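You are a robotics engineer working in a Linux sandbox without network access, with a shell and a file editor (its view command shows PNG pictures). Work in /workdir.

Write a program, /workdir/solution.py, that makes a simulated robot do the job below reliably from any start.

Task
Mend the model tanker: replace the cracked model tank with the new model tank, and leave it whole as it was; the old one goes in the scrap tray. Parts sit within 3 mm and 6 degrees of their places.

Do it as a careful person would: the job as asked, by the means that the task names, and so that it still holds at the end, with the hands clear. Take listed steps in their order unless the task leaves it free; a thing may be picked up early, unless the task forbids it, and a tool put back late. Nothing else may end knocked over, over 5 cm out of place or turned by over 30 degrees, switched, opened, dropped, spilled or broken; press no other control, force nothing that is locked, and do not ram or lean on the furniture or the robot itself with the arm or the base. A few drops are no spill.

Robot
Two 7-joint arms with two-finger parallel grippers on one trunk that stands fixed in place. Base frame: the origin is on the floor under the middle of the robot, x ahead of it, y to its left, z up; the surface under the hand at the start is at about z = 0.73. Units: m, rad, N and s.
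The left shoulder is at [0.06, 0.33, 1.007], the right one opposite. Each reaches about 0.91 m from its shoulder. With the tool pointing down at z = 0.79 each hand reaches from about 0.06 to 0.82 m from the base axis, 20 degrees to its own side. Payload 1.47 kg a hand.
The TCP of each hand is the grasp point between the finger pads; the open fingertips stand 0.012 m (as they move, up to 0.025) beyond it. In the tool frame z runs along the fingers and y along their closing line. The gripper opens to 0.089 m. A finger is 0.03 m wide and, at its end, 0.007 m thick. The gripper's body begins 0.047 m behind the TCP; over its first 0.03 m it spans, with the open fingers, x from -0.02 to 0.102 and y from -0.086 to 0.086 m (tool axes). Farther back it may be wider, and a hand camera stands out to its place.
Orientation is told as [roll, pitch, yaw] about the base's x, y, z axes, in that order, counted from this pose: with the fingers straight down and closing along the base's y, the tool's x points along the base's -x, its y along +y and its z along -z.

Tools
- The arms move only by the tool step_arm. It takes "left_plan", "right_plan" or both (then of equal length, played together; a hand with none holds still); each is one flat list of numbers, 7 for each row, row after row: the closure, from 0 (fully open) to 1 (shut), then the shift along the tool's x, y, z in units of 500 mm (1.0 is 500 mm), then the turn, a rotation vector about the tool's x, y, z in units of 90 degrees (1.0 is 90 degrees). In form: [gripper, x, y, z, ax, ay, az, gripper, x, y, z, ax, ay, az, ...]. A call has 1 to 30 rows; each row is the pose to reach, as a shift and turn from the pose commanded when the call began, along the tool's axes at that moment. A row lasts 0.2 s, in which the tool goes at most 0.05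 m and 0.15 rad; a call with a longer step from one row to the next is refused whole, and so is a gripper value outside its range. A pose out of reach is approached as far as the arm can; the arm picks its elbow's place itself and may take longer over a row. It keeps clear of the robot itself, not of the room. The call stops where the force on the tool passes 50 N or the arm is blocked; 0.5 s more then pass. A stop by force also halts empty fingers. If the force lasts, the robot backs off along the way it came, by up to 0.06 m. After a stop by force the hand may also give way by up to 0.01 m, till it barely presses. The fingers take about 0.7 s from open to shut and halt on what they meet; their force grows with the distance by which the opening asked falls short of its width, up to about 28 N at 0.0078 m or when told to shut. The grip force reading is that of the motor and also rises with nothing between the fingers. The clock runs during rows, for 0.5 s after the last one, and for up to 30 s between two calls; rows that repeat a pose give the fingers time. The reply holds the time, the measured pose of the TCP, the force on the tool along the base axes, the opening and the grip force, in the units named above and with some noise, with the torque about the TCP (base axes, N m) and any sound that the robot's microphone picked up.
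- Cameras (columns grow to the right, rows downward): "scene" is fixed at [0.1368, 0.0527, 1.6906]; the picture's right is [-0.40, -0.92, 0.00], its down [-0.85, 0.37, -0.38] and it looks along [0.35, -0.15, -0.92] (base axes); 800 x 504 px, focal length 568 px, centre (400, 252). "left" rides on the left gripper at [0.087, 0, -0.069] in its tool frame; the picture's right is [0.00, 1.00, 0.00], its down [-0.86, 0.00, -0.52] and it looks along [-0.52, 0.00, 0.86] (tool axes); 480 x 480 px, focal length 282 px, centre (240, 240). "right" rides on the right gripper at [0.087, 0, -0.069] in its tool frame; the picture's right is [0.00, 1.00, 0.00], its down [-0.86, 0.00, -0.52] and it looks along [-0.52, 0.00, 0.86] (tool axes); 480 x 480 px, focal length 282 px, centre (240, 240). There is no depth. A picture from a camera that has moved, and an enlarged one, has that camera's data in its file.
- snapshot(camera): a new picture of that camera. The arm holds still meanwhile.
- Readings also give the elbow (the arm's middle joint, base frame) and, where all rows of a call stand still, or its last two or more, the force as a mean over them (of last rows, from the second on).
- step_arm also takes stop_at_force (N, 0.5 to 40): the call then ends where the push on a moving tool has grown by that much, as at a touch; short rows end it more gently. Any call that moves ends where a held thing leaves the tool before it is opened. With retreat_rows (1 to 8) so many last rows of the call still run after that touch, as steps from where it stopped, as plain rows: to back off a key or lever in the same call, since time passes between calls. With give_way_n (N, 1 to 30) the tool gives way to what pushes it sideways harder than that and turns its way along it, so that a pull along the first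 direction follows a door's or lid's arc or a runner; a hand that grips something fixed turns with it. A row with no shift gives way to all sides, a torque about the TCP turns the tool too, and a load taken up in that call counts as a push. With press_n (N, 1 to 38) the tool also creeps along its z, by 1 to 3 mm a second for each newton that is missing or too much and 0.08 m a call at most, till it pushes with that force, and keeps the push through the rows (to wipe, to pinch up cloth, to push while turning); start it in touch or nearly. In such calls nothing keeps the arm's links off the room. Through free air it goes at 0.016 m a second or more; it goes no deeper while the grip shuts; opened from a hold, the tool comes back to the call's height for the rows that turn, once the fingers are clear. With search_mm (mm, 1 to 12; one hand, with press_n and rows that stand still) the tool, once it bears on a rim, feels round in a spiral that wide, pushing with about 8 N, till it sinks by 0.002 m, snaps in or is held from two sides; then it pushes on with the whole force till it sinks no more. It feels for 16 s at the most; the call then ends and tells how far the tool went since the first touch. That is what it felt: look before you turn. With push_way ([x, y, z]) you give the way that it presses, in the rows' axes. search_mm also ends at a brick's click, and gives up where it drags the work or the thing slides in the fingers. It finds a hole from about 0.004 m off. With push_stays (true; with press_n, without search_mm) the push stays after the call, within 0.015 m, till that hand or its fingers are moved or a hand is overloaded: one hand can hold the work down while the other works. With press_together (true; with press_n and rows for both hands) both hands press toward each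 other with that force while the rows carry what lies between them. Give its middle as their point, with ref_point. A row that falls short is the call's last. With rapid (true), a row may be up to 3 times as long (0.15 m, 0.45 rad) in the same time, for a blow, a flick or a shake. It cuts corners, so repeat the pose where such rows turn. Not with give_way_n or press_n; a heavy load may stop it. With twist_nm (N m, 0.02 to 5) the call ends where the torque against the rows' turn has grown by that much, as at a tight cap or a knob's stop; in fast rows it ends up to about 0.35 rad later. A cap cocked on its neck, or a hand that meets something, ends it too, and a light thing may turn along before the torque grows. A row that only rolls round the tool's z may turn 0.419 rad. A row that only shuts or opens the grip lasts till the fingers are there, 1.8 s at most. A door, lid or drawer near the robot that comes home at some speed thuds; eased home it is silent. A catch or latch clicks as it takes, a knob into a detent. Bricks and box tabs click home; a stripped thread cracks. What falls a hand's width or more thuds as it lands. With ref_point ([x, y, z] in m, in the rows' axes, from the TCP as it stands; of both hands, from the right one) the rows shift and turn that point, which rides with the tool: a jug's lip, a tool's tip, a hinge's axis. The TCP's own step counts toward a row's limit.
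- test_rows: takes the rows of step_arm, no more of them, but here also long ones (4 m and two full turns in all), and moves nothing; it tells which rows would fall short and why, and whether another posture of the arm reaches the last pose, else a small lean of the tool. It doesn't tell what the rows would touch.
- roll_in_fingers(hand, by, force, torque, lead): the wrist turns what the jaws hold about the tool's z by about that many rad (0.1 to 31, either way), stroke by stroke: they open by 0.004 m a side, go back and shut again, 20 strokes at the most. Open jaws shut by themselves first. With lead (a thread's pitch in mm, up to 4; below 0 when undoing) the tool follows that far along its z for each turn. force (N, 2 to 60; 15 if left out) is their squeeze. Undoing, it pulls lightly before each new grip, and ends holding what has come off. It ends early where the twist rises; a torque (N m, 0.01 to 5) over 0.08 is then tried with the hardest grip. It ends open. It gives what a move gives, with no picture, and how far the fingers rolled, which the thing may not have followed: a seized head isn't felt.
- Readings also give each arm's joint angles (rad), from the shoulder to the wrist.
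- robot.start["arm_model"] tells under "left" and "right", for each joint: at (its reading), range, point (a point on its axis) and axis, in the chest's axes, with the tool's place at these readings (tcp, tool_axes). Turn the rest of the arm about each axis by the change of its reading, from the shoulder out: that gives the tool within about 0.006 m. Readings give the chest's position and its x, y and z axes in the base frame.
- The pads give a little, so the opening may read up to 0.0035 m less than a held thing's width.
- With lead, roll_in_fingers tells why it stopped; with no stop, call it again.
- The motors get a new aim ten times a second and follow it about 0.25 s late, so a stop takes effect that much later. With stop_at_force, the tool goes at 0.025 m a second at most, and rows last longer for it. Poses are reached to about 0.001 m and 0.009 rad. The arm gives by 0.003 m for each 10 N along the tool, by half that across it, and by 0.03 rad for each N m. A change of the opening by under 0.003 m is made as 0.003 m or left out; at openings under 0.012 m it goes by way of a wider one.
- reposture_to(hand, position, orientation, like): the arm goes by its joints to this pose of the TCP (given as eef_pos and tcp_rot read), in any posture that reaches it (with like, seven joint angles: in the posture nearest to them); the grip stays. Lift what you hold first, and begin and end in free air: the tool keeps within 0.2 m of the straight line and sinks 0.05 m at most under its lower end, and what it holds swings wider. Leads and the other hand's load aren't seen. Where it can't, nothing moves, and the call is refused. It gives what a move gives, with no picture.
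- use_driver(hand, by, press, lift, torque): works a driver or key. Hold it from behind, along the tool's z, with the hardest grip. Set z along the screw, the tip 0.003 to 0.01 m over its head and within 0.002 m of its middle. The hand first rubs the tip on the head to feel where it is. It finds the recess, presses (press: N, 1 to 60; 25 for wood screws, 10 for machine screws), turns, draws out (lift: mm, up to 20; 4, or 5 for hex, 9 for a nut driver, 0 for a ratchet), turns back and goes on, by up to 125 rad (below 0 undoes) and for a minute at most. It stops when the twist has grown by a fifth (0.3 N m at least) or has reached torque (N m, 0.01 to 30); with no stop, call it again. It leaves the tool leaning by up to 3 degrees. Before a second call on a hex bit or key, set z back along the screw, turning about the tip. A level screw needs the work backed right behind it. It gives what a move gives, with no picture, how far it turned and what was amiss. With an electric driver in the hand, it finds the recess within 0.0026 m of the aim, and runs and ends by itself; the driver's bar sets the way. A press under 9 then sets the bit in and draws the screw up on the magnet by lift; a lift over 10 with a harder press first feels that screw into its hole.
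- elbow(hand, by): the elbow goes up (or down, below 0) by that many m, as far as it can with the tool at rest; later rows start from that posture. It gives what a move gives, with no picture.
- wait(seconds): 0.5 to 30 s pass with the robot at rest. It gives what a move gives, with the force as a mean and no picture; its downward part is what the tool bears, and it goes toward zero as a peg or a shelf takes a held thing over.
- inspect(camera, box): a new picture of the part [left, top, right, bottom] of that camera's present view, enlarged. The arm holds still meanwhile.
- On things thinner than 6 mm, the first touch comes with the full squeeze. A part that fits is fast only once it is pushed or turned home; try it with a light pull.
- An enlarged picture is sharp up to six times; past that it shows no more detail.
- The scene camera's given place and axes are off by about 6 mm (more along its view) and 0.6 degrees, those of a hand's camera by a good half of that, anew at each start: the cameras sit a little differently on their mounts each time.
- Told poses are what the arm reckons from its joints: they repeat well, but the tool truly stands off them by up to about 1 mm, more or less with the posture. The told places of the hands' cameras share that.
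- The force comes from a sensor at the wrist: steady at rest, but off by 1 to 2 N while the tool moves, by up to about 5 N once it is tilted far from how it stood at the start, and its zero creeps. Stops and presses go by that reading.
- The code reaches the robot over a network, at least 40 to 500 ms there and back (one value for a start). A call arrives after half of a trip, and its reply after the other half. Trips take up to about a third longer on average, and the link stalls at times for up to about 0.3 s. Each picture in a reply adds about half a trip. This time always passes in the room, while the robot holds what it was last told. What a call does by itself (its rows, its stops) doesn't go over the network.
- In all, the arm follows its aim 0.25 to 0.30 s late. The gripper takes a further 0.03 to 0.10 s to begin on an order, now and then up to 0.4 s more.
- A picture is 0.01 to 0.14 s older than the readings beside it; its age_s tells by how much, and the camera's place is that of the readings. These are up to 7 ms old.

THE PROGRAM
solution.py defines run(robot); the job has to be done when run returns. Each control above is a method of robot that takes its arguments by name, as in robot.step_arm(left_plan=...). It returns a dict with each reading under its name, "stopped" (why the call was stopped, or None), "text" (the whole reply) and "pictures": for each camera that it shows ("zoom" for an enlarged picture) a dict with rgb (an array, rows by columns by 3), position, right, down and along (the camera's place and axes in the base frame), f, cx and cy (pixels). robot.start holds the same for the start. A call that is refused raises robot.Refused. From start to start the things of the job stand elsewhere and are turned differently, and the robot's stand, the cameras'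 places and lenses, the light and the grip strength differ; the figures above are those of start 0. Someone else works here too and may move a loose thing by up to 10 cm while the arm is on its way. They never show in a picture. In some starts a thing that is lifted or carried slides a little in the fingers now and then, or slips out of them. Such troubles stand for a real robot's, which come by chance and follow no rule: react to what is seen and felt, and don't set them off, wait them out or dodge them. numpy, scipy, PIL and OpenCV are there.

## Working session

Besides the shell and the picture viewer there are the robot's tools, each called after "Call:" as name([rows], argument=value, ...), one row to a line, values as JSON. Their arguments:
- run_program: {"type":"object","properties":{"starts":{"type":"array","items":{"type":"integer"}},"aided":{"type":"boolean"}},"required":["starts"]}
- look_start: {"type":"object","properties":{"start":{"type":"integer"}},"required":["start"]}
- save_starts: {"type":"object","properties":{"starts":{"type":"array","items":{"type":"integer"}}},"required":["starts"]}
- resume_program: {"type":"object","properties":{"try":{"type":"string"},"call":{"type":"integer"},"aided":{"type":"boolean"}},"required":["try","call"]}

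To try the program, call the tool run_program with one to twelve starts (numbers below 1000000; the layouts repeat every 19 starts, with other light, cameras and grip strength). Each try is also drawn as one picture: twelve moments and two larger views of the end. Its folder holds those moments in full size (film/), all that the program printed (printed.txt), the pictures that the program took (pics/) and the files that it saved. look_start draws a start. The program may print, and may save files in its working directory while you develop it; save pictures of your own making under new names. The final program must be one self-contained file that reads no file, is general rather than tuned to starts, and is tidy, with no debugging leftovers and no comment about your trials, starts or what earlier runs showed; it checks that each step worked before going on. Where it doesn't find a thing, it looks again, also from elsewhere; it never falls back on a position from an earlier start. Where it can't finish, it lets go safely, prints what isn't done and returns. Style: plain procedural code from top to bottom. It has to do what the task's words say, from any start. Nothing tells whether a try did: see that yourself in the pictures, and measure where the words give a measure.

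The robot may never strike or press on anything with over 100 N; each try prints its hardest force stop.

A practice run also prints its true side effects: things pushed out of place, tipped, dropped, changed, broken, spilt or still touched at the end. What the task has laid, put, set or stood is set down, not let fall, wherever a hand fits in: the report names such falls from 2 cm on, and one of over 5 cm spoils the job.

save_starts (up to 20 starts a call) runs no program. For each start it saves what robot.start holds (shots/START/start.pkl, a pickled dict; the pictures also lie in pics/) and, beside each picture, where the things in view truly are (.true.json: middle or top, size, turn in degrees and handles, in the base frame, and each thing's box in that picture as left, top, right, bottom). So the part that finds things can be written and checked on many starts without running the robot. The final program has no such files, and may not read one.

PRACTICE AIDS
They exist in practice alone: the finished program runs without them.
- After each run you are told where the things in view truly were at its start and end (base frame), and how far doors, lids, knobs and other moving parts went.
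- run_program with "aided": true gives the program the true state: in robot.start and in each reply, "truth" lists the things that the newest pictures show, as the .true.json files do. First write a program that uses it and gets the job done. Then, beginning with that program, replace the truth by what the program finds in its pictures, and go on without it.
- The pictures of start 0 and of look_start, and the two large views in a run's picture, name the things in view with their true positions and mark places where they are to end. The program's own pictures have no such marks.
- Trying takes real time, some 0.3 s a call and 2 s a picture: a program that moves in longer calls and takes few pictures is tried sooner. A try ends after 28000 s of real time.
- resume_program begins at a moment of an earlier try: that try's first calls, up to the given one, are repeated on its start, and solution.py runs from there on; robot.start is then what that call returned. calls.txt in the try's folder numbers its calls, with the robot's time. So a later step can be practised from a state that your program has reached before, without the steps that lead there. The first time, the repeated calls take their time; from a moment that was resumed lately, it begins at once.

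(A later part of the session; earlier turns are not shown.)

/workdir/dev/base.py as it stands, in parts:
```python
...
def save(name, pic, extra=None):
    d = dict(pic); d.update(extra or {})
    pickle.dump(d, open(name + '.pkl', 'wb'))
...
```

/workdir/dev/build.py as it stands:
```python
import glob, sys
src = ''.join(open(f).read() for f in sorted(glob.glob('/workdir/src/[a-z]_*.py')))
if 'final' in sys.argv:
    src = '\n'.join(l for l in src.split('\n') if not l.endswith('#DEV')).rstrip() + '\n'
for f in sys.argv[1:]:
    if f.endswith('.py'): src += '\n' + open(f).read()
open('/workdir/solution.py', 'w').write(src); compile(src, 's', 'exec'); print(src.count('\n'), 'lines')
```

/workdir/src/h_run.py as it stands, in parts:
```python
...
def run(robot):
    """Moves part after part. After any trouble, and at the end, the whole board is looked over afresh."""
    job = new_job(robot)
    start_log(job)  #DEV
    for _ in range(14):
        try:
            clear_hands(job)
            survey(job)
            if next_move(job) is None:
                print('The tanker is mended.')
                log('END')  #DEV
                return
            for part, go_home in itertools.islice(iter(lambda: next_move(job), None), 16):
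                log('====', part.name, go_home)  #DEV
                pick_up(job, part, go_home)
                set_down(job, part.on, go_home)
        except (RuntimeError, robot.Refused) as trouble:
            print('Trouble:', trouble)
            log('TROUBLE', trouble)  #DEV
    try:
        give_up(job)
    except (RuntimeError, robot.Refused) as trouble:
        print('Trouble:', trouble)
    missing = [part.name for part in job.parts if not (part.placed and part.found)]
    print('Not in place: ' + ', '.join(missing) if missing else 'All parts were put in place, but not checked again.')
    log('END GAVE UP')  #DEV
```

View /workdir/runs/046_start121/film.png

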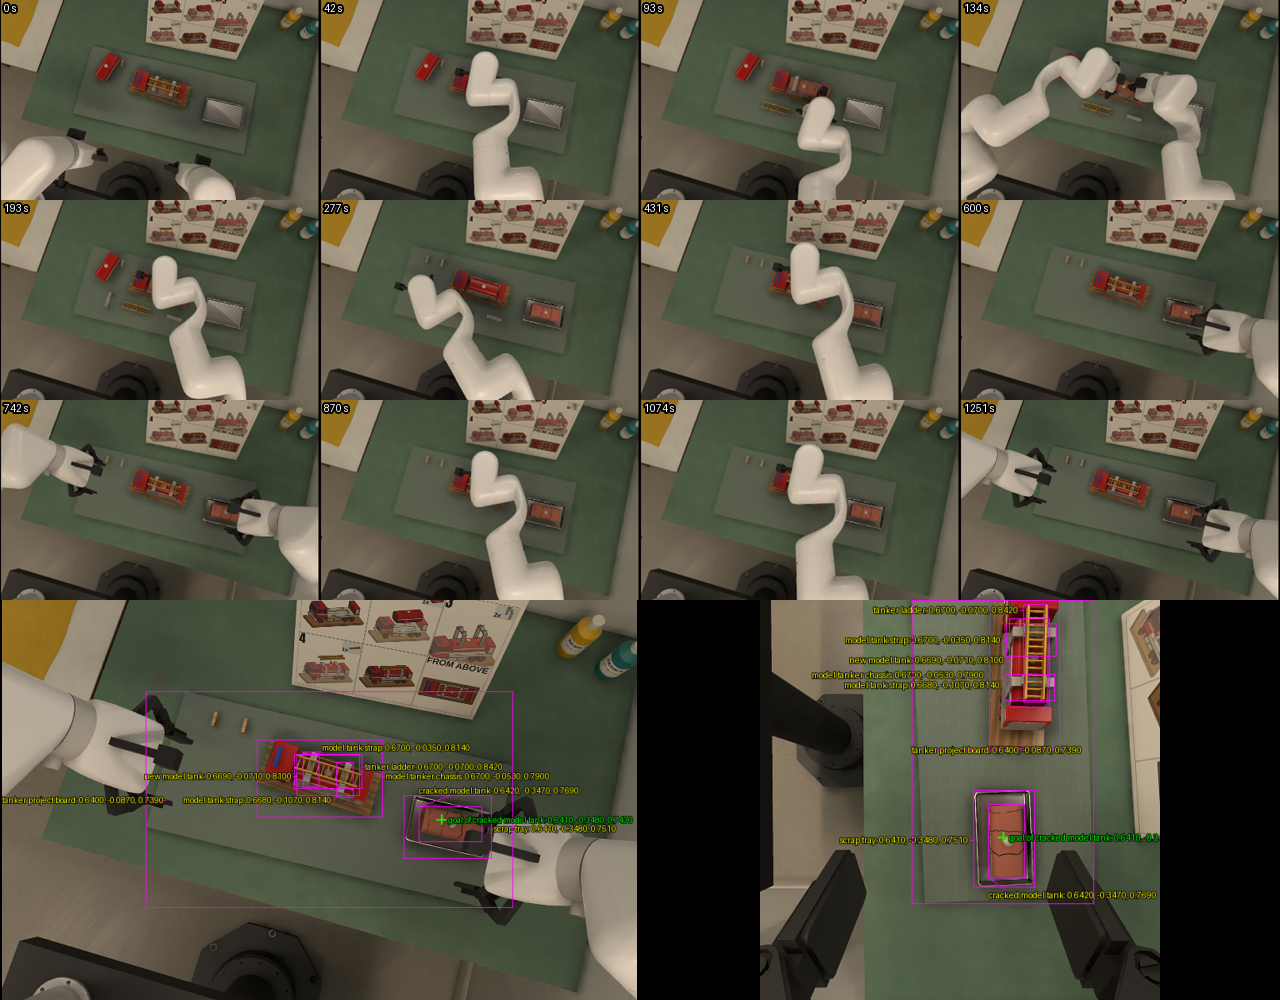

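```bash
cd /workdir && cat runs/046_start121/printed.txt; grep -v step_arm runs/046_start121/calls.txt | awk '{printf "%s:%s:%s ", $1,$2,substr($4,1,4)} END{print ""}'; ls runs/046_start121/pics | grep png | tr '\n' ' '; echo; cat dev/sum.sh; cat src/z_dev.py
```

```text
The tanker is mended.
1:3.7:repo 3:8.7:snap 4:9.3:insp 5:9.8:insp 6:15.0:repo 8:21.0:snap 9:21.6:insp 10:22.3:insp 11:22.9:snap 12:23.5:snap 13:32.0:repo 15:34.8:snap 17:37.6:snap 23:48.2:snap 25:54.4:snap 30:66.3:snap 33:75.0:snap 40:87.3:snap 42:93.2:snap 47:104.0:snap 49:108.6:repo 51:113.7:snap 75:159.2:repo 77:161.5:snap 79:166.7:snap 84:176.9:snap 86:182.3:repo 88:187.5:snap 94:199.2:snap 97:208.1:snap 102:218.6:snap 104:223.1:repo 106:226.8:snap 112:238.2:snap 114:243.8:snap 118:250.7:snap 126:266.9:snap 128:271.9:repo 130:277.4:snap 136:288.7:snap 138:293.4:snap 142:300.6:snap 163:337.4:snap 165:342.1:snap 171:352.8:snap 173:358.8:snap 177:366.4:snap 196:400.5:snap 199:410.3:snap 205:421.1:snap 207:427.2:snap 211:435.9:snap 219:450.3:snap 221:455.5:repo 226:468.7:snap 227:469.2:snap 228:476.3:repo 230:479.5:snap 232:482.2:snap 238:492.6:snap 240:497.5:snap 244:506.1:snap 252:521.2:snap 254:526.5:repo 258:538.5:snap 259:539.1:snap 260:545.4:repo 262:548.4:snap 264:550.8:snap 270:561.3:snap 272:565.9:snap 276:574.2:snap 284:588.8:snap 286:594.1:repo 290:606.7:snap 291:607.4:snap 292:614.6:repo 294:617.5:snap 296:620.1:snap 302:631.0:snap 304:635.5:snap 308:644.0:snap 316:658.6:snap 318:663.9:repo 322:675.8:snap 323:676.6:snap 324:682.6:repo 326:685.6:snap 332:696.3:snap 334:700.8:snap 338:709.1:snap 346:723.8:snap 348:729.0:repo 352:741.8:snap 353:742.4:snap 354:748.5:repo 356:752.1:snap 358:755.3:snap 364:766.2:snap 366:770.6:snap 370:778.8:snap 378:793.0:snap 380:798.1:repo 384:810.0:snap 385:810.6:snap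 386:817.5:repo 389:826.1:snap 392:835.4:snap 398:846.1:snap 400:850.8:snap 404:859.5:snap 412:873.8:snap 414:879.0:repo 418:891.6:snap 419:892.2:snap 420:899.5:repo 421:903.7:repo 423:908.9:snap 429:920.0:snap 431:924.9:snap 435:933.8:snap 443:949.5:snap 445:954.6:repo 449:967.3:snap 450:967.9:snap 451:975.5:repo 453:979.1:snap 455:982.4:snap 461:993.6:snap 463:998.5:snap 467:1007.8:snap 475:1022.7:snap 477:1028.2:repo 481:1040.1:snap 482:1040.8:snap 483:1047.9:repo 485:1051.6:snap 491:1064.2:snap 493:1069.2:snap 497:1078.2:snap 505:1093.7:snap 507:1098.9:repo 511:1110.8:snap 512:1111.4:snap 513:1118.3:repo 515:1121.4:snap 521:1132.3:snap 523:1137.2:snap 527:1146.1:snap 535:1160.8:snap 537:1166.3:repo 541:1178.2:snap 542:1178.8:snap 543:1185.5:repo 545:1189.1:snap 547:1192.3:snap 553:1203.4:snap 555:1208.3:snap 559:1217.4:snap 567:1232.2:snap 569:1237.5:repo 573:1249.7:snap 574:1250.2:snap 
000_left.png 000_right.png 000_scene.png 004_left.png 005_zoom.png 006_zoom.png 011_right.png 012_zoom.png 013_zoom.png 014_left.png 015_right.png 019_right.png 022_right.png 030_right.png 033_right.png 040_right.png 044_right.png 053_right.png 056_right.png 063_right.png 068_left.png 100_left.png 102_left.png 108_left.png 113_right.png 120_right.png 124_right.png 130_right.png 134_left.png 141_left.png 143_left.png 148_left.png 157_left.png 162_right.png 168_right.png 171_right.png 175_right.png 198_right.png 200_right.png 207_right.png 209_right.png 214_right.png 234_right.png 238_right.png 244_right.png 246_right.png 251_right.png 259_right.png 267_left.png 268_right.png 271_right.png 274_right.png 280_right.png 282_right.png 287_right.png 295_right.png 302_left.png 303_right.png 306_right.png 308_right.png 314_right.png 317_right.png 321_right.png 329_right.png 336_left.png 337_right.png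 340_right.png 342_right.png 348_right.png 351_right.png 355_right.png 363_right.png 370_left.png 371_right.png 374_right.png 380_right.png 382_right.png 387_right.png 395_right.png 401_left.png 402_right.png 406_right.png 408_right.png 414_right.png 416_right.png 420_right.png 429_right.png 435_left.png 436_right.png 441_right.png 444_right.png 450_right.png 452_right.png 456_right.png 465_right.png 471_left.png 472_right.png 476_right.png 483_right.png 485_right.png 489_right.png 497_right.png 504_left.png 505_right.png 508_right.png 510_right.png 516_right.png 518_right.png 522_right.png 531_right.png 537_left.png 538_right.png 541_right.png 547_right.png 549_right.png 554_right.png 562_right.png 568_left.png 569_right.png 572_right.png 579_right.png 581_right.png 585_right.png 593_right.png 599_left.png 600_right.png 603_right.png 606_right.png 612_right.png 614_right.png 618_right.png 626_right.png 632_left.png 633_right.png 
#!/bin/bash
# summary of runs: dev/sum.sh 017
for d in /workdir/runs/$1*; do echo "== $(basename $d)"; python - $d <<'P'
import sys, re
out = []
for l in open(sys.argv[1] + '/log.txt'):
    w = l.split(); t = w[0]; r = ' '.join(w[1:])
    if r.startswith('===='): out.append('\n %s %s' % (t, r[5:]))
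    elif r.startswith('plan') and '|' not in out[-1][-1:]: out.append(re.search(' (left|right) ', r).group(1)[0].upper() + re.search(r'tilt (\S+)', r).group(1)[1:3] + ('' if ' c 0 ' in r else re.search(r'w \d+ c \d+', r).group(0).replace(' ', '')))
    elif r.startswith('TROUBLE'): out.append('!! ' + r[8:160])
    elif r.startswith('pull'): out.append('p%s:%s' % (w[2], re.search(r'(\S+)\]', r).group(1)))
    elif r.startswith('brace'): out.append('BR')
    elif r.startswith('dragged'): out.append(r)
    elif r.startswith('END'): out.append(r)
    elif r.startswith('press'): out.append('P' + re.search(r'F \[.* (\S+)\]', r).group(1))
    elif r.startswith('down'): out.append('d' + w[2])
    elif r.startswith('stand'): out.append('st' + w[-1])
    elif r.startswith('placed'): out.append('OK' + ''.join(' %.1f' % float(x) for x in re.search(r'\[(.*)\]', r).group(1).split()[:3]))
    elif r.startswith('parked'): out.append('pk')
    elif r.startswith('hold'):
        v = [float(x) for x in r.split('[')[2].strip(']').split()]
        if max(map(abs, v[:3])) > 2 or max(map(abs, v[3:])) > 2.5: out.append('HOLD%s' % [round(x, 1) for x in v])
    elif r.startswith('locate') and 'ERR' in r:
        v = [float(x) for x in re.search(r'ERR \[(.*?)\]', r).group(1).split()]; s = float(re.search(r' (-?\d\.\d\d) ', r).group(1))
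        if s < .5: out.append('{%s s%.2f}' % (w[2], s))
    elif 'heard' in r and r.startswith('c'): out.append('<%s>' % re.search(r"heard: (.*?)'", r).group(1))
print(*out)
P
done


import pickle, copy  #DEV
FORCE_HOLD = False  #DEV
DROPS, DROP_P, PHASES = 0, {}, ['carry']  #DEV
np.set_printoptions(precision=2, suppress=True, linewidth=220)  #DEV
DEV = Record(n=0, clock=0, verbose=True, job=None, file=None, calls=0, truth={}, reply=None, carrying=None, drops=0)  #DEV
def deg(v): return np.r_[v[:3], np.degrees(v[3:])]  #DEV
def short(p): return None if p is None else np.round(np.r_[p[:3, 3], np.degrees(np.arctan2(p[1, 0], p[0, 0])), np.degrees(np.arccos(np.clip(p[2, 2], -1, 1)))], 1)  #DEV
def force(arm): return 'F %s' % DEV.reply[arm.name + '_wrist_force']  #DEV
def log(*a): print('%6.1f' % DEV.clock, *a, file=DEV.file, flush=True)  #DEV
class Spy:  #DEV
    def __init__(s, r): s.r = r; s.Refused = r.Refused; s.start = r.start  #DEV
    def __getattr__(s, n):  #DEV
        def call(**k):  #DEV
            part, DEV.carrying = DEV.carrying, None  #DEV
            if n == 'step_arm' and part and 'lug' in PHASES and 'strap' in part.name and DEV.job.parts[1].placed and DEV.drops < DROPS and not hasattr(part, 'dropped'):  #DEV
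                key = next(iter(k)); part.dropped = 1; DEV.drops += 1; DEV.calls += 4; log('LUG')  #DEV
                for row in ([1, 0, 0, 4 / 500], [.15, 0, 0, 0], [.15, 0, 0, -22 / 500], [1, 0, 0, 0]): rep = s.r.step_arm(**{key: row + [0, 0, 0]})  #DEV
            elif n == 'step_arm' and part and DEV.drops < DROPS and DEV.rng.random() < DROP_P.get(part.name.split()[-1], 0) and not getattr(part, 'dropped', 0) > DEV.rng.random():  #DEV
                key, p = next(iter(k.items())); p = np.reshape(p, (-1, 7)); i = DEV.rng.integers(max(1, len(p) - 1)); p = p[:i + 3].copy(); p[i:, 0] = max(0, 1 - (part.on.grasp.width + 6) / 89)  #DEV
                s.r.step_arm(**{key: p.ravel().tolist()}); rep = s.r.step_arm(**{key: [1, 0, 0, 0, 0, 0, 0]}); DEV.calls += 2; DEV.drops += 1; part.dropped = .8  #DEV
                log('DROP', part.name); rep = dict(rep, stopped='the held thing left the tool')  #DEV
            else: rep = getattr(s.r, n)(**k); DEV.calls += 1  #DEV
            t = rep.get('truth')  #DEV
            if t: watch(t['things'] if isinstance(t, dict) else t)  #DEV
            if t: DEV.truth = t['things'] if isinstance(t, dict) else t  #DEV
            return rep  #DEV
        return call  #DEV
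def watch(ts):  #DEV
    now = {}  #DEV
    for t in ts:  #DEV
        if 'centre' in t and 'board' not in t['name']: now.setdefault(t['name'], []).append(np.r_[np.array(t['centre']) * 1000, t['yaw'], t['tilt']])  #DEV
    if getattr(DEV, 'now', None) is None or str(now) != DEV.now: DEV.now = str(now); print('%6.1f' % DEV.clock, 'c%d' % DEV.calls, *['%s %s' % (k[-13:], np.array(v).round().astype(int).tolist()) for k, v in sorted(now.items())], file=open('truth.txt', 'a'))  #DEV
def start_log(job): DEV.job = job; DEV.file = open('log.txt', 'w'); job.robot = Spy(job.robot); DEV.rng = np.random.default_rng(int(job.robot.start['pictures']['scene']['rgb'][:50].sum()))  #DEV
def versus(thing, pose):  #DEV
    key = {'chassis': 'chassis', 'scrap tray': 'scrap tray', 'cracked tank': 'cracked', 'new tank': 'new model', 'ladder': 'ladder'}.get(thing.name, 'strap')  #DEV
    c = [(np.array(t['centre']) * 1000, t['yaw'], t['tilt']) for t in DEV.truth if key in t['name'] and 'centre' in t]  #DEV
    if not c or pose is None: return ''  #DEV
    p = corners_of(thing.shape); m = apply(pose, (p.min(0) + p.max(0)) / 2); c = min(c, key=lambda c: norm(c[0] - m))  #DEV
    return 'ERR %s yaw %.1f tilt %s' % (np.round(m - c[0], 1), (short(pose)[3] - c[1] + 90) % 180 - 90, c[2])  #DEV
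def trace(arm, reply):  #DEV
    DEV.clock = reply['clock']; DEV.reply = reply  #DEV
    snd = [l for l in reply['text'].splitlines() if l.startswith('heard')]  #DEV
    log('      c%d' % DEV.calls, arm.name, np.round(arm.pose[:3, 3], 1), 'off', np.round(arm.pose[:3, 3] - arm.aim[:3, 3], 1), 'F', reply[arm.name + '_wrist_force'], 'open', round(arm.opening, 1), 'elb', reply[arm.name + '_elbow'][1], 'q3 %.2f' % arm.twist, snd or '', (reply['stopped'] or '').replace('the force on the tool changed by as much as was asked', 'touch').split('; the commanded')[0][:200])  #DEV
def keep(view):  #DEV
    v = copy.copy(view); v.rgb = view.rgb.astype('u1'); j = copy.copy(DEV.job)  #DEV
    if j: j.robot = None  #DEV
    pickle.dump((v, j), open('view%03d.pkl' % DEV.n, 'wb')); log('view', DEV.n, 'c%d' % DEV.calls); DEV.n += 1  #DEV
def dump_map(job): cv2.imwrite('map%d.png' % job.surveys, (job.free * 150 + job.board * 80).astype('u1')[::-1, ::-1])  #DEV
def log_plan(job, part, best, arm, g, goal, carrier): log('plan', part.name, '%.1f' % best, arm.name, 'tilt %.2f %.2f' % tuple(np.arccos(min(1, -(p @ g.tool)[2, 2])) for p in (where(part), goal)), 'w %.0f c %.0f' % (g.width, g.cost), 'cam', np.sign(g.tool[0, 0]), 'to', short(goal), carrier and carrier.name, 'stretch', [round(stretch(arm, raised(p @ g.tool, HOVER))) for p in (where(part), goal)])  #DEV
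```

```bash
cd /workdir && cp solution.py dev/solution_final_24of24.py && rm -rf src_bak7 && cp -r src src_bak7 && python - <<'E'
from PIL import Image
p='runs/046_start121/pics/'
names=['259_right','267_left','268_right','271_right','274_right','302_left','303_right','306_right']
out=Image.new('RGB',(4*480,960))
for i,n in enumerate(names): out.paste(Image.open(p+n+'.png').convert('RGB'),((i%4)*480,(i//4)*480))
out.save('dev/m121.png')
E
cat runs/046_start121/pics/267_left.json; grep -n "DEV" src/e_things.py src/g_hands.py src/h_run.py | cut -c1-220
```

```text
{"position": [0.5282, 0.1039, 1.141], "right": [-1.0, 0.0024, -0.0053], "down": [0.0024, 1.0, 0.007], "along": [0.0053, 0.007, -1.0], "f": 282.1, "cx": 240.0, "cy": 240.0, "age_s": 0.052}src/e_things.py:191:    log('   judge', thing.name, '%.2f %.2f' % (support, like), 'at', short(pose), 'moved', deg(change(guess, pose)))  #DEV
src/e_things.py:262:    log('locate', thing.name, '%.2f' % best, short(pose), versus(thing, pose))  #DEV
src/e_things.py:280:    log('hold', part.name, [0], deg(change(part.pose, inv(view.tool) @ pose)))  #DEV
src/e_things.py:304:    log('board %.2f' % share, middle, np.degrees(np.arcsin(axes[1, 0])).round())  #DEV
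src/g_hands.py:100:    dump_map(job)  #DEV
src/g_hands.py:132:    log('touch', touched, 'dz %.1f' % (arm.pose[2, 3] - tool[2, 3]), force(arm))  #DEV
src/g_hands.py:167:    log('   press', deg(change(contact, arm.pose)), force(arm))  #DEV
src/g_hands.py:175:    log('==== push', part.name, arm.name, short(start), (end - start)[:3, 3])  #DEV
src/g_hands.py:184:    log('dragged', arm.pose[:3, 3] - start[:3, 3], force(arm))  #DEV
src/g_hands.py:205:    if FORCE_HOLD and heights == [4.5]: return False  #DEV
src/g_hands.py:208:        log('   pull', height, force(arm), arm.heard[-1:])  #DEV
src/g_hands.py:221:    log('brace', cost, short(brace), np.round(apply(inv(where(job.chassis)), brace[:3, 3])))  #DEV
src/g_hands.py:285:    DEV.carrying = part if 'lift' in PHASES else None  #DEV
src/g_hands.py:304:    log('stand', touched, 'dz %.1f' % (arm.pose[2, 3] - tool[2, 3]))  #DEV
src/g_hands.py:338:    log('enter', signs, side_step, 'depth %.1f' % depth, 'at', deg(change(tool(signs, -2, RIM - 2.3, 1, 1) @ part.pose, where(part))), force(arm))  #DEV
src/g_hands.py:340:    log('   side', force(arm))  #DEV
src/g_hands.py:342:    log('   upright', force(arm))  #DEV
src/g_hands.py:344:    log('   down %.1f' % height((0, 0)), force(arm))  #DEV
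src/g_hands.py:355:    DEV.carrying = arm.holds if 'lower' in PHASES else None  #DEV
src/g_hands.py:373:        DEV.carrying = part if 'carry' in PHASES else None  #DEV
src/g_hands.py:375:        DEV.carrying = None  #DEV
src/g_hands.py:402:    log('placed' if carrier else 'parked', part.name, carrier and deg(min((change(h, where(part)) for h in homes(part)), key=norm)))  #DEV
src/h_run.py:60:    start_log(job)  #DEV
src/h_run.py:67:                log('END')  #DEV
src/h_run.py:70:                log('====', part.name, go_home)  #DEV
src/h_run.py:75:            log('TROUBLE', trouble)  #DEV
src/h_run.py:82:    log('END GAVE UP')  #DEV
```

View /workdir/dev/m121.png

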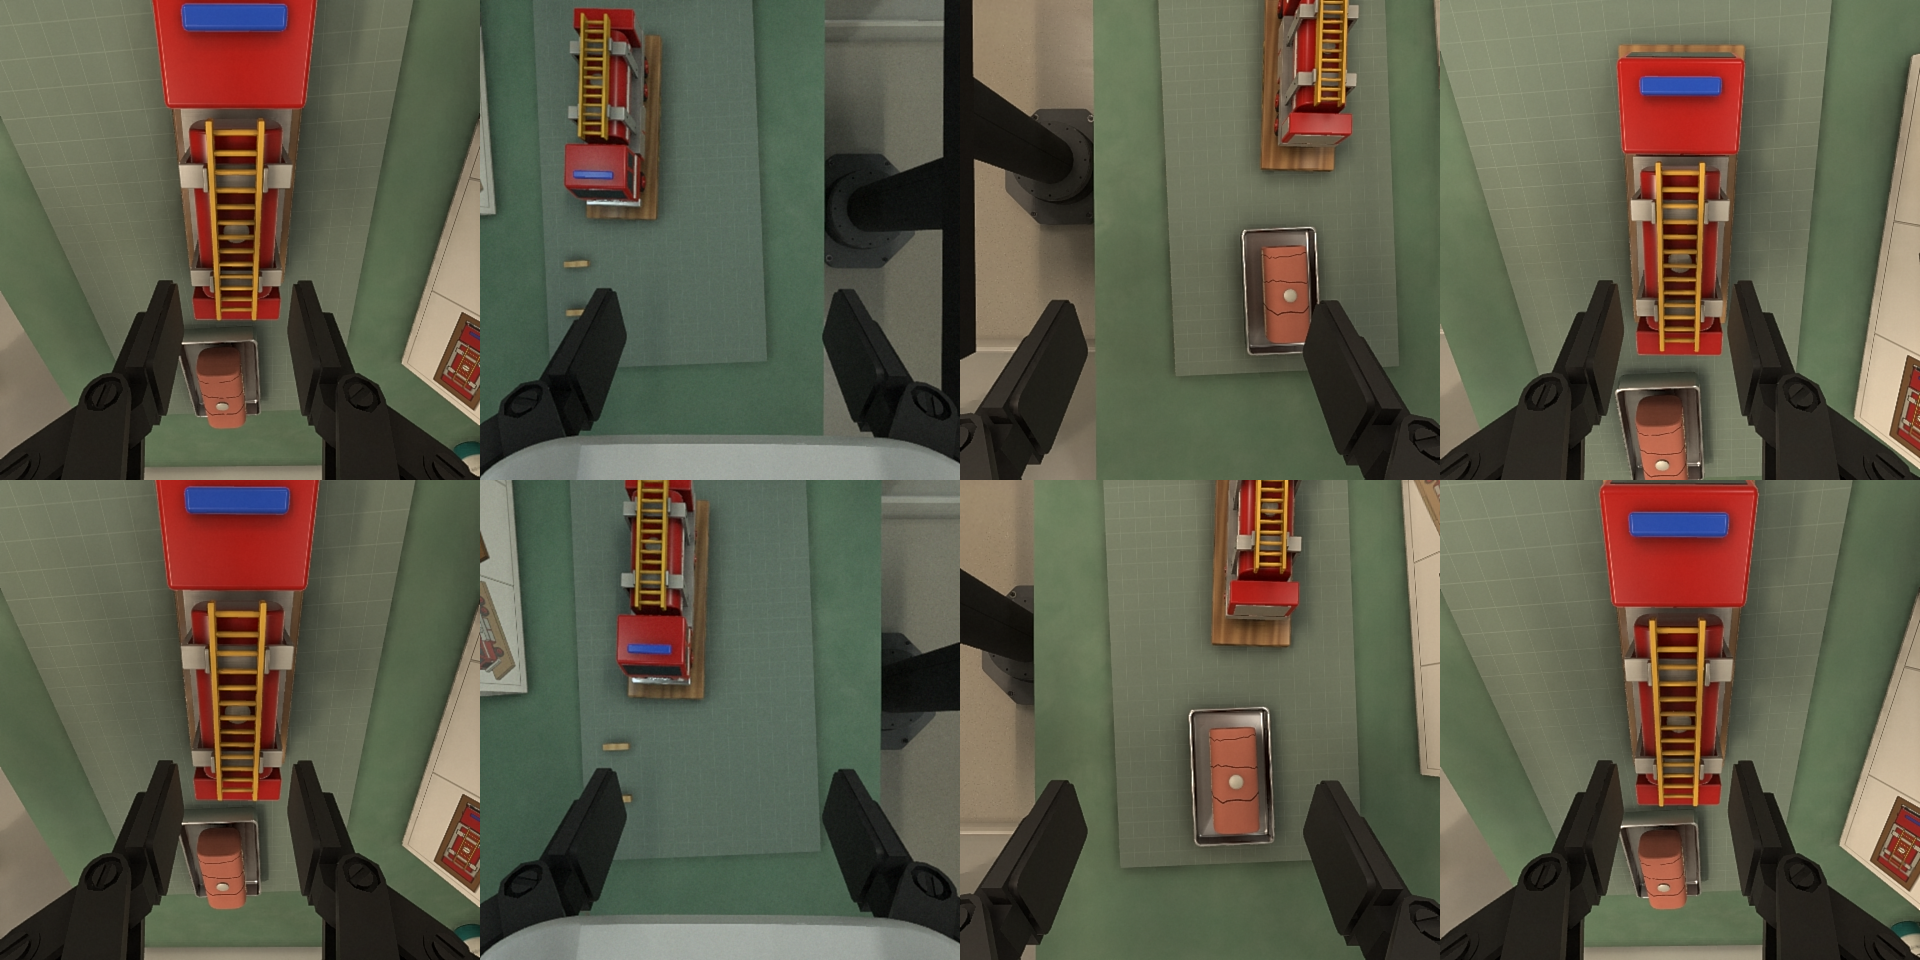

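```bash
cd /workdir && sed -n 52,85p src/h_run.py && cp src/h_run.py /tmp/h_run.py && python dev/build.py && sed -i 's/for _ in range(14):/for _ in range(4):/' solution.py
```

```text
        if arm.holds:
            shed(job, arm)
        rest(job, arm)


def run(robot):
    """Moves part after part. After any trouble, and at the end, the whole board is looked over afresh."""
    job = new_job(robot)
    start_log(job)  #DEV
    for _ in range(14):
        try:
            clear_hands(job)
            survey(job)
            if next_move(job) is None:
                print('The tanker is mended.')
                log('END')  #DEV
                return
            for part, go_home in itertools.islice(iter(lambda: next_move(job), None), 16):
                log('====', part.name, go_home)  #DEV
                pick_up(job, part, go_home)
                set_down(job, part.on, go_home)
        except (RuntimeError, robot.Refused) as trouble:
            print('Trouble:', trouble)
            log('TROUBLE', trouble)  #DEV
    try:
        give_up(job)
    except (RuntimeError, robot.Refused) as trouble:
        print('Trouble:', trouble)
    missing = [part.name for part in job.parts if not (part.placed and part.found)]
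    print('Not in place: ' + ', '.join(missing) if missing else 'All parts were put in place, but not checked again.')
    log('END GAVE UP')  #DEV
1818 lines
```

Call:
run_program(starts=[121], aided=true)

```text
start 121: the program ran to its end; ended at 680 s after 325 calls; force stops 0; side effects: none; picture: runs/047_start121/film.png
truly, at the start (base frame, m): model tanker chassis middle [0.671, -0.053, 0.79], turned -91.0 degrees; new model tank middle [0.698, 0.194, 0.765], turned -16.0 degrees; tanker ladder middle [0.67, -0.071, 0.842], turned -91.0 degrees; model tank strap middle [0.671, -0.035, 0.814], turned -91.0 degrees; model tank strap middle [0.669, -0.107, 0.814], turned -91.0 degrees; cracked model tank middle [0.67, -0.071, 0.81], turned -91.0 degrees; scrap tin top [0.641, -0.348, 0.743], turned -88.0 degrees; scrap tray middle [0.641, -0.348, 0.751], turned -88.0 degrees; tanker project board middle [0.64, -0.087, 0.739], turned -88.0 degrees
truly, at the end (base frame, m): model tanker chassis middle [0.67, -0.053, 0.79], turned -91.0 degrees; new model tank middle [0.67, -0.071, 0.81], turned -91.0 degrees; tanker ladder middle [0.67, -0.07, 0.842], turned -91.0 degrees; model tank strap middle [0.67, -0.035, 0.814], turned -91.0 degrees; model tank strap middle [0.669, -0.107, 0.814], turned -91.0 degrees; cracked model tank middle [0.639, -0.345, 0.769], turned 93.0 degrees; scrap tin top [0.641, -0.348, 0.743], turned -88.0 degrees; scrap tray middle [0.641, -0.348, 0.751], turned -88.0 degrees; tanker project board middle [0.64, -0.087, 0.739], turned -88.0 degrees
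All parts were put in place, but not checked again.
```

```bash
cd /workdir && cp dev/solution_final_24of24.py solution.py && grep -v "      c[0-9]" runs/047_start121/log.txt | awk '$1<36 || $1>440' | cut -c1-200 | head -120
```

```text
   8.2 view 0 c3
   8.2 calibrate left [-1.74 -0.64 -9.65  0.04 -0.17 -0.09] 1.0
  20.6 view 1 c8
  20.6 calibrate right [ 2.24 -2.79  3.81 -0.26 -0.07 -0.16] 0.99
  20.6 view 2 c11
  20.6 view 3 c12
  20.6 board 0.67 [640. -86.] 2.0
  20.6    judge chassis 0.59 0.74 at [670.9 -67.8 738.3 -91.1   0. ] moved [-2.22 -1.12 -0.69  0.03  0.02 -1.14]
  20.6    judge chassis 0.59 0.74 at [670.9 -67.7 738.1 -91.1   0.1] moved [-0.11  0.06 -0.22  0.02  0.03 -0.  ]
  20.6    judge chassis 0.34 0.51 at [659.4 -70.7 739.4 -97.9   0. ] moved [ 0.06  3.5   0.35  0.01 -0.    2.05]
  20.6    judge chassis 0.42 0.66 at [666.4 -69.1 739.9 -93.4   0. ] moved [-2.48  6.67  0.56  0.01  0.03  4.54]
  20.6    judge chassis 0.30 0.38 at [686.8 -69.9 738.9 -81.3   0. ] moved [-0.26 -1.19 -0.14 -0.    0.01 -1.28]
  20.6    judge chassis 0.30 0.38 at [686.7 -69.9 738.8 -81.3   0. ] moved [-0.02 -0.07 -0.06 -0.    0.01 -0.06]
  20.6 locate chassis 0.51 [670.9 -67.8 738.3 -91.1   0. ] ERR [ 0.2  3.2 -0.3] yaw -0.1 tilt 0
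  20.6    judge scrap tray 0.94 0.91 at [ 641.4 -345.7  739.9   92.7    0. ] moved [ 0.13 -1.47  1.08 -0.01  0.01 -2.28]
  20.6    judge scrap tray 0.95 0.90 at [ 641.3 -345.5  740.6   92.7    0. ] moved [ 0.29  0.1   0.69 -0.01  0.01 -0.06]
  20.6    judge scrap tray 0.55 0.85 at [ 647.  -345.4  738.6  -91.5    0. ] moved [-0.62 -9.   -0.18  0.   -0.   -1.48]
  20.6    judge scrap tray 0.94 0.90 at [ 641.6 -345.9  739.7  -87.5    0. ] moved [ 0.63 -5.43  1.01  0.01 -0.02  3.94]
  20.6    judge scrap tray 0.75 0.87 at [ 641.8 -350.8  739.1   92.5    0. ] moved [11.24 -1.81  0.26 -0.01 -0.    2.54]
  20.6    judge scrap tray 0.95 0.90 at [ 641.5 -345.8  739.9   92.6    0. ] moved [ 4.96  0.13  0.85 -0.01  0.01  0.09]
  20.6    judge scrap tray 0.39 0.80 at [ 634.7 -349.1  738.9   81.8    0. ] moved [ 5.94 -5.71  0.03  0.    0.    1.81]
  20.6    judge scrap tray 0.49 0.84 at [ 635.8 -345.7  738.7   85.2    0. ] moved [ 3.58 -0.68 -0.18  0.    0.    3.38]
  20.6 locate scrap tray 0.89 [ 641.4 -345.7  739.9   92.7    0. ] ERR [0.4 2.3 0.9] yaw 0.7 tilt 0
  20.6    judge new tank 0.78 0.90 at [697.8 191.9 738.7 -15.8   0. ] moved [ 6.18 -0.48 -0.1  -0.    0.01 -0.82]
  20.6    judge new tank 0.78 0.89 at [698.1 191.9 738.5 -16.    0. ] moved [ 0.24  0.03 -0.25 -0.    0.   -0.2 ]
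  20.6    judge new tank 0.71 0.84 at [698.6 192.4 738.3 162.1   0. ] moved [10.99 -2.78 -0.54  0.    0.01  2.1 ]
  20.6    judge new tank 0.80 0.88 at [698.3 192.  738.  163.4   0. ] moved [ 0.2   0.44 -0.24  0.   -0.    1.31]
  20.6    judge new tank 0.37 0.44 at [676.8 197.6 738.8 -15.8   0. ] moved [ 0.86 -0.13 -0.03 -0.    0.   -0.84]
  20.6    judge new tank 0.37 0.44 at [677.4 197.6 738.7 -16.    0. ] moved [ 0.58  0.11 -0.07 -0.    0.   -0.15]
  20.6    judge new tank 0.22 0.34 at [660.2 205.1 738.7 -19.2   0. ] moved [ 0.47 -0.74 -0.08  0.    0.    0.8 ]
  20.6    judge new tank 0.27 0.34 at [660.9 204.3 738.7 -18.7   0. ] moved [ 0.95 -0.59 -0.05  0.    0.    0.5 ]
  20.6    judge new tank 0.63 0.71 at [703.6 212.3 750.1 -16.   51.7] moved [ 0.03 -0.27 -0.47  0.17 -0.08 -0.13]
  20.6    judge new tank 0.55 0.89 at [692.4 172.6 750.1 -15.9  51.9] moved [ 0.06  0.89  0.39 -0.36  0.04 -0.1 ]
  20.6    judge new tank 0.73 0.81 at [704.8 216.1 766.  -15.8  89.7] moved [ 0.11  0.22  1.58 -0.33 -0.02  0.1 ]
  20.6    judge new tank 0.55 0.87 at [691.4 168.8 766.1 -15.8  90.3] moved [ 0.08 -0.23  2.71 -0.34 -0.01 -0.06]
  20.6    judge new tank 0.65 0.83 at [698.1 191.7 792.8 -16.1 179.8] moved [ 0.29  0.16 -0.53  0.12  0.2   0.24]
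  20.6 locate new tank 0.74 [697.8 191.9 738.7 -15.8   0. ] ERR [-0.1 -2.1  0.4] yaw 0.2 tilt 0
  20.6    judge ladder 0.64 0.88 at [671.4 -67.6 835.8 -91.2   0.1] moved [-0.18  0.55 -0.47  0.01  0.01 -0.02]
  20.6    judge ladder 0.67 0.88 at [672.6 -56.6 833.  -91.1   0.4] moved [-1.11  1.03 -2.84  0.42 -0.06  0.05]
  20.6    judge ladder 0.75 0.96 at [672.2 -76.7 832.9 -91.3   0.5] moved [-1.    0.99 -2.89  0.34 -0.33 -0.16]
  20.6 locate ladder 0.72 [672.2 -76.7 832.9 -91.3   0.5] ERR [ 2.2 -5.6 -4.2] yaw -0.3 tilt 0
  20.6 board 0.68 [640. -86.] 2.0
  20.6 ==== ladder False
  20.6 plan ladder 7.4 right tilt 0.01 0.00 w 28 c 0 cam -1.0 to [560.  -26.  738.8 -91.1   0. ] None stretch [607, 513]
  34.2 view 4 c15
  34.2    judge chassis 0.86 0.73 at [670.2 -69.4 739.8 -91.2   0.1] moved [ 1.65 -0.63  0.97  0.03  0.07 -0.02]
  34.2 locate chassis 0.74 [670.2 -69.4 739.8 -91.2   0.1] ERR [-0.5  1.5  1.2] yaw -0.2 tilt 0
  34.2    judge ladder 0.83 0.94 at [670.  -80.  837.7 -91.2   0.5] moved [ 1.7  -1.44  3.28  0.01 -0.05  0.16]
  34.2    judge ladder 0.89 0.97 at [670.2 -69.6 838.3 -91.2   0.4] moved [-0.39  0.    0.7  -0.    0.27 -0.01]
  34.2    judge ladder 0.83 0.83 at [669.8 -90.  837.9 -91.1   0.6] moved [-0.01  0.03  0.12  0.11 -0.05  0.03]
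  34.2 locate ladder 0.86 [670.2 -69.6 838.3 -91.2   0.4] ERR [0.2 1.4 1.2] yaw -0.2 tilt 0
  34.2 plan ladder 7.5 right tilt 0.01 0.00 w 28 c 0 cam -1.0 to [560.   22.  739.1  88.8   0. ] None stretch [609, 540]
 440.8    upright F [0.3, 0.3, 0.3]
 443.1    down 0.4 F [0.4, 0.3, 0.9]
 446.2 view 40 c220
 446.2    judge chassis 0.79 0.80 at [669.5 -69.8 739.5 -91.2   0.1] moved [ 0.23 -0.07  0.06  0.02  0.07 -0.07]
 446.2 locate chassis 0.70 [669.5 -69.8 739.5 -91.2   0.1] ERR [-0.2  1.1  0.9] yaw -0.2 tilt 0
 446.2    judge ladder 0.89 0.97 at [669.8 -69.7 838.2 -91.2   0.2] moved [-0.28  0.2   0.28 -0.   -0.01 -0.04]
 446.2    judge ladder 0.85 0.82 at [670.  -59.9 837.9 -91.2   0.1] moved [ 0.16 -0.02 -0.29 -0.05 -0.21 -0.01]
 446.2    judge ladder 0.85 0.91 at [669.5 -79.6 838.3 -91.2   0.3] moved [-0.13 -0.04  0.2  -0.21  0.05  0.02]
 446.2 locate ladder 0.88 [669.8 -69.7 838.2 -91.2   0.2] ERR [-0.2  1.3  1.1] yaw -0.2 tilt 0
 446.2 placed ladder [-0.25  0.33  0.65  0.1   0.15 -0.06]
 464.6 view 41 c227
 464.6 view 42 c228
 464.6 board 0.69 [640. -86.] 3.0
 464.6    judge chassis 0.56 0.71 at [670.5 -72.9 739.2 -91.3   0. ] moved [ 3.05  1.05 -0.27  0.04 -0.02 -0.12]
 464.6    judge chassis 0.55 0.71 at [670.5 -73.  739.  -91.3   0.1] moved [-0.96  2.5  -0.42  0.04 -0.04 -1.27]
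 464.6    judge chassis 0.55 0.71 at [670.6 -73.2 738.8 -91.3   0.1] moved [ 0.15  0.11 -0.21  0.03 -0.04 -0.05]
 464.6    judge chassis 0.32 0.39 at [687.4 -69.8 739.4 -83.5   0. ] moved [-0.28 -0.53 -0.11  0.    0.02 -3.51]
 464.6    judge chassis 0.29 0.31 at [689.7 -65.6 739.4 -87.7   0. ] moved [-3.96  2.78  0.05 -0.   -0.02 -4.19]
 464.6    judge chassis 0.34 0.47 at [659.3 -72.8 739.9 -98.    0. ] moved [ 1.49  7.71  0.48 -0.02  0.    1.96]
 464.6    judge chassis 0.39 0.60 at [665.1 -73.1 740.1 -94.    0. ] moved [-0.51  5.79  0.15 -0.01 -0.    4.03]
 464.6 locate chassis 0.47 [670.5 -72.9 739.2 -91.3   0. ] ERR [ 0.8 -1.9  0.6] yaw -0.3 tilt 0
 464.6    judge scrap tray 0.94 0.79 at [ 640.9 -345.3  740.4   92.5    0. ] moved [ 1.27 -0.43  1.01 -0.01  0.01 -0.08]
 464.6 locate scrap tray 0.84 [ 640.9 -345.3  740.4   92.5    0. ] ERR [-0.1  2.7  1.4] yaw 0.5 tilt 0
 464.6    judge cracked tank 0.75 0.78 at [ 638.8 -344.4  744.9   92.7    0.2] moved [-0.87  0.43 -0.18 -0.    0.    0.06]
 464.6    judge cracked tank 0.83 0.43 at [ 621.6 -345.5  752.5   92.6   51.8] moved [-0.28 -1.27  3.8   0.21 -0.07 -0.07]
 464.6    judge cracked tank 0.79 0.46 at [ 661.6 -343.5  751.1   92.7   51.5] moved [-0.14 -1.21 -1.55  0.08  0.03  0.13]
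 464.6    judge cracked tank 0.56 0.86 at [ 614.8 -345.7  767.4   92.4   90.1] moved [-0.18  1.    2.72  0.06 -0.27 -0.04]
 464.6    judge cracked tank 0.60 0.73 at [ 668.8 -343.2  767.    92.6   90.1] moved [-0.19 -0.63 -3.39 -0.09  0.07  0.06]
 464.6    judge cracked tank 0.52 0.78 at [ 640.4 -344.4  793.3   92.6  179.7] moved [-0.09  1.67 -0.54 -0.25 -0.22  0.08]
 464.6 locate cracked tank 0.66 [ 638.8 -344.4  744.9   92.7    0.2] ERR [-0.2  0.6  2.6] yaw -0.3 tilt 0
 464.6    judge ladder 0.93 0.95 at [668.6 -70.4 841.3 -91.1   0.2] moved [-2.19 -2.19  3.49 -0.02 -0.    0.2 ]
 464.6    judge ladder 0.87 0.94 at [668.6 -60.4 841.6 -91.    0.6] moved [ 0.04 -0.21  0.27 -0.62  0.16  0.14]
 464.6    judge ladder 0.84 0.88 at [668.2 -80.4 841.5 -91.    0.6] moved [ 0.03 -0.17  0.21 -0.63  0.14  0.07]
 464.6 locate ladder 0.91 [668.6 -70.4 841.3 -91.1   0.2] ERR [-1.4  0.6  4.2] yaw -0.1 tilt 0
 464.6 board 0.69 [640. -86.] 3.0
 464.6 ==== ladder True
 464.6 plan ladder 0.8 right tilt 0.00 0.00 w 28 c 0 cam -1.0 to [670.4 -72.9 837.2 -91.3   0. ] chassis stretch [609, 609]
 475.4 view 43 c231
 475.4    judge chassis 0.78 0.77 at [669.4 -69.5 739.4 -91.2   0.1] moved [-3.41 -1.15 -0.04  0.05  0.09  0.12]
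 475.4 locate chassis 0.68 [669.4 -69.5 739.4 -91.2   0.1] ERR [-0.3  1.4  0.8] yaw -0.2 tilt 0
 475.4    judge ladder 0.92 0.95 at [669.7 -69.3 838.4 -91.2   0.3] moved [ 2.13  2.22 -3.12 -0.    0.07 -0.15]
 475.4    judge ladder 0.85 0.84 at [669.9 -59.5 838.  -91.2   0.4] moved [ 0.19 -0.01 -0.44 -0.01  0.04 -0.02]
 475.4    judge ladder 0.85 0.91 at [669.5 -79.4 838.1 -91.1   0.4] moved [ 0.08  0.03 -0.22  0.08  0.05  0.01]
 475.4 locate ladder 0.89 [669.7 -69.3 838.4 -91.2   0.3] ERR [-0.3  1.7  1.3] yaw -0.2 tilt 0
 484.9    pull 9 F [0.6, 0.6, 0.3] []
 486.7 view 44 c237
 486.7 hold ladder [0] [ 0.52 -0.02 -1.71  0.01 -0.13 -0.01]
 486.7 plan ladder 0.4 right tilt 0.01 0.00 w 28 c 0 cam -1.0 to [669.3 -69.6 837.4 -91.2   0.1] chassis stretch [626, 609]
 491.4 view 45 c239
 491.4 hold ladder [0] [ 0.08 -0.01 -0.09  0.01 -0.08 -0.  ]
 491.4    judge chassis 0.87 0.83 at [669.5 -69.3 740.  -91.1   0.1] moved [-0.15  0.09  0.59  0.01  0.11  0.05]
 491.4 locate chassis 0.80 [669.5 -69.3 740.  -91.1   0.1] ERR [-0.2  1.6  1.4] yaw -0.1 tilt 0
 499.9 view 46 c243
 499.9 hold ladder [0] [-0.69 -0.01  1.15 -0.    0.33  0.  ]
 499.9    judge chassis 0.82 0.83 at [669.4 -69.4 739.4 -91.1   0.1] moved [ 0.08 -0.05 -0.09  0.    0.1   0.  ]
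 499.9 locate chassis 0.75 [669.4 -69.4 739.4 -91.1   0.1] ERR [-0.2  1.5  0.9] yaw -0.1 tilt 0
 506.5 enter (-1, -1) (0, 0) depth 6.5 at [ 0.07  0.79  2.78 -0.14  0.14 -0.06] F [0.1, 0.4, 0.4]
 507.6    side F [0.4, 0.3, 0.3]
 508.9    upright F [0.9, 0.3, 0.1]
 510.7    down 6.1 F [0.7, 0.4, 0.6]
 513.5 view 47 c251
 513.5 hold ladder [0] [ 0.74  0.02 -0.27  0.   -1.2  -0.01]
 513.5    judge chassis 0.81 0.80 at [669.5 -69.4 739.8 -91.1   0.1] moved [-0.01  0.11  0.25  0.02  0.11  0.01]
 513.5 locate chassis 0.73 [669.5 -69.4 739.8 -91.1   0.1] ERR [-0.1  1.5  1.2] yaw -0.1 tilt 0
 520.2 enter (-1, -1) (0, 0.6) depth 3.8 at [ 0.61 -0.12  0.08 -0.04  0.03 -0.08] F [0.1, 0.5, 0.0]
 521.3    side F [0.2, 0.3, -0.1]
 522.7    upright F [0.4, 0.5, 0.1]
 525.0    down 0.4 F [0.4, 0.6, 1.5]
```

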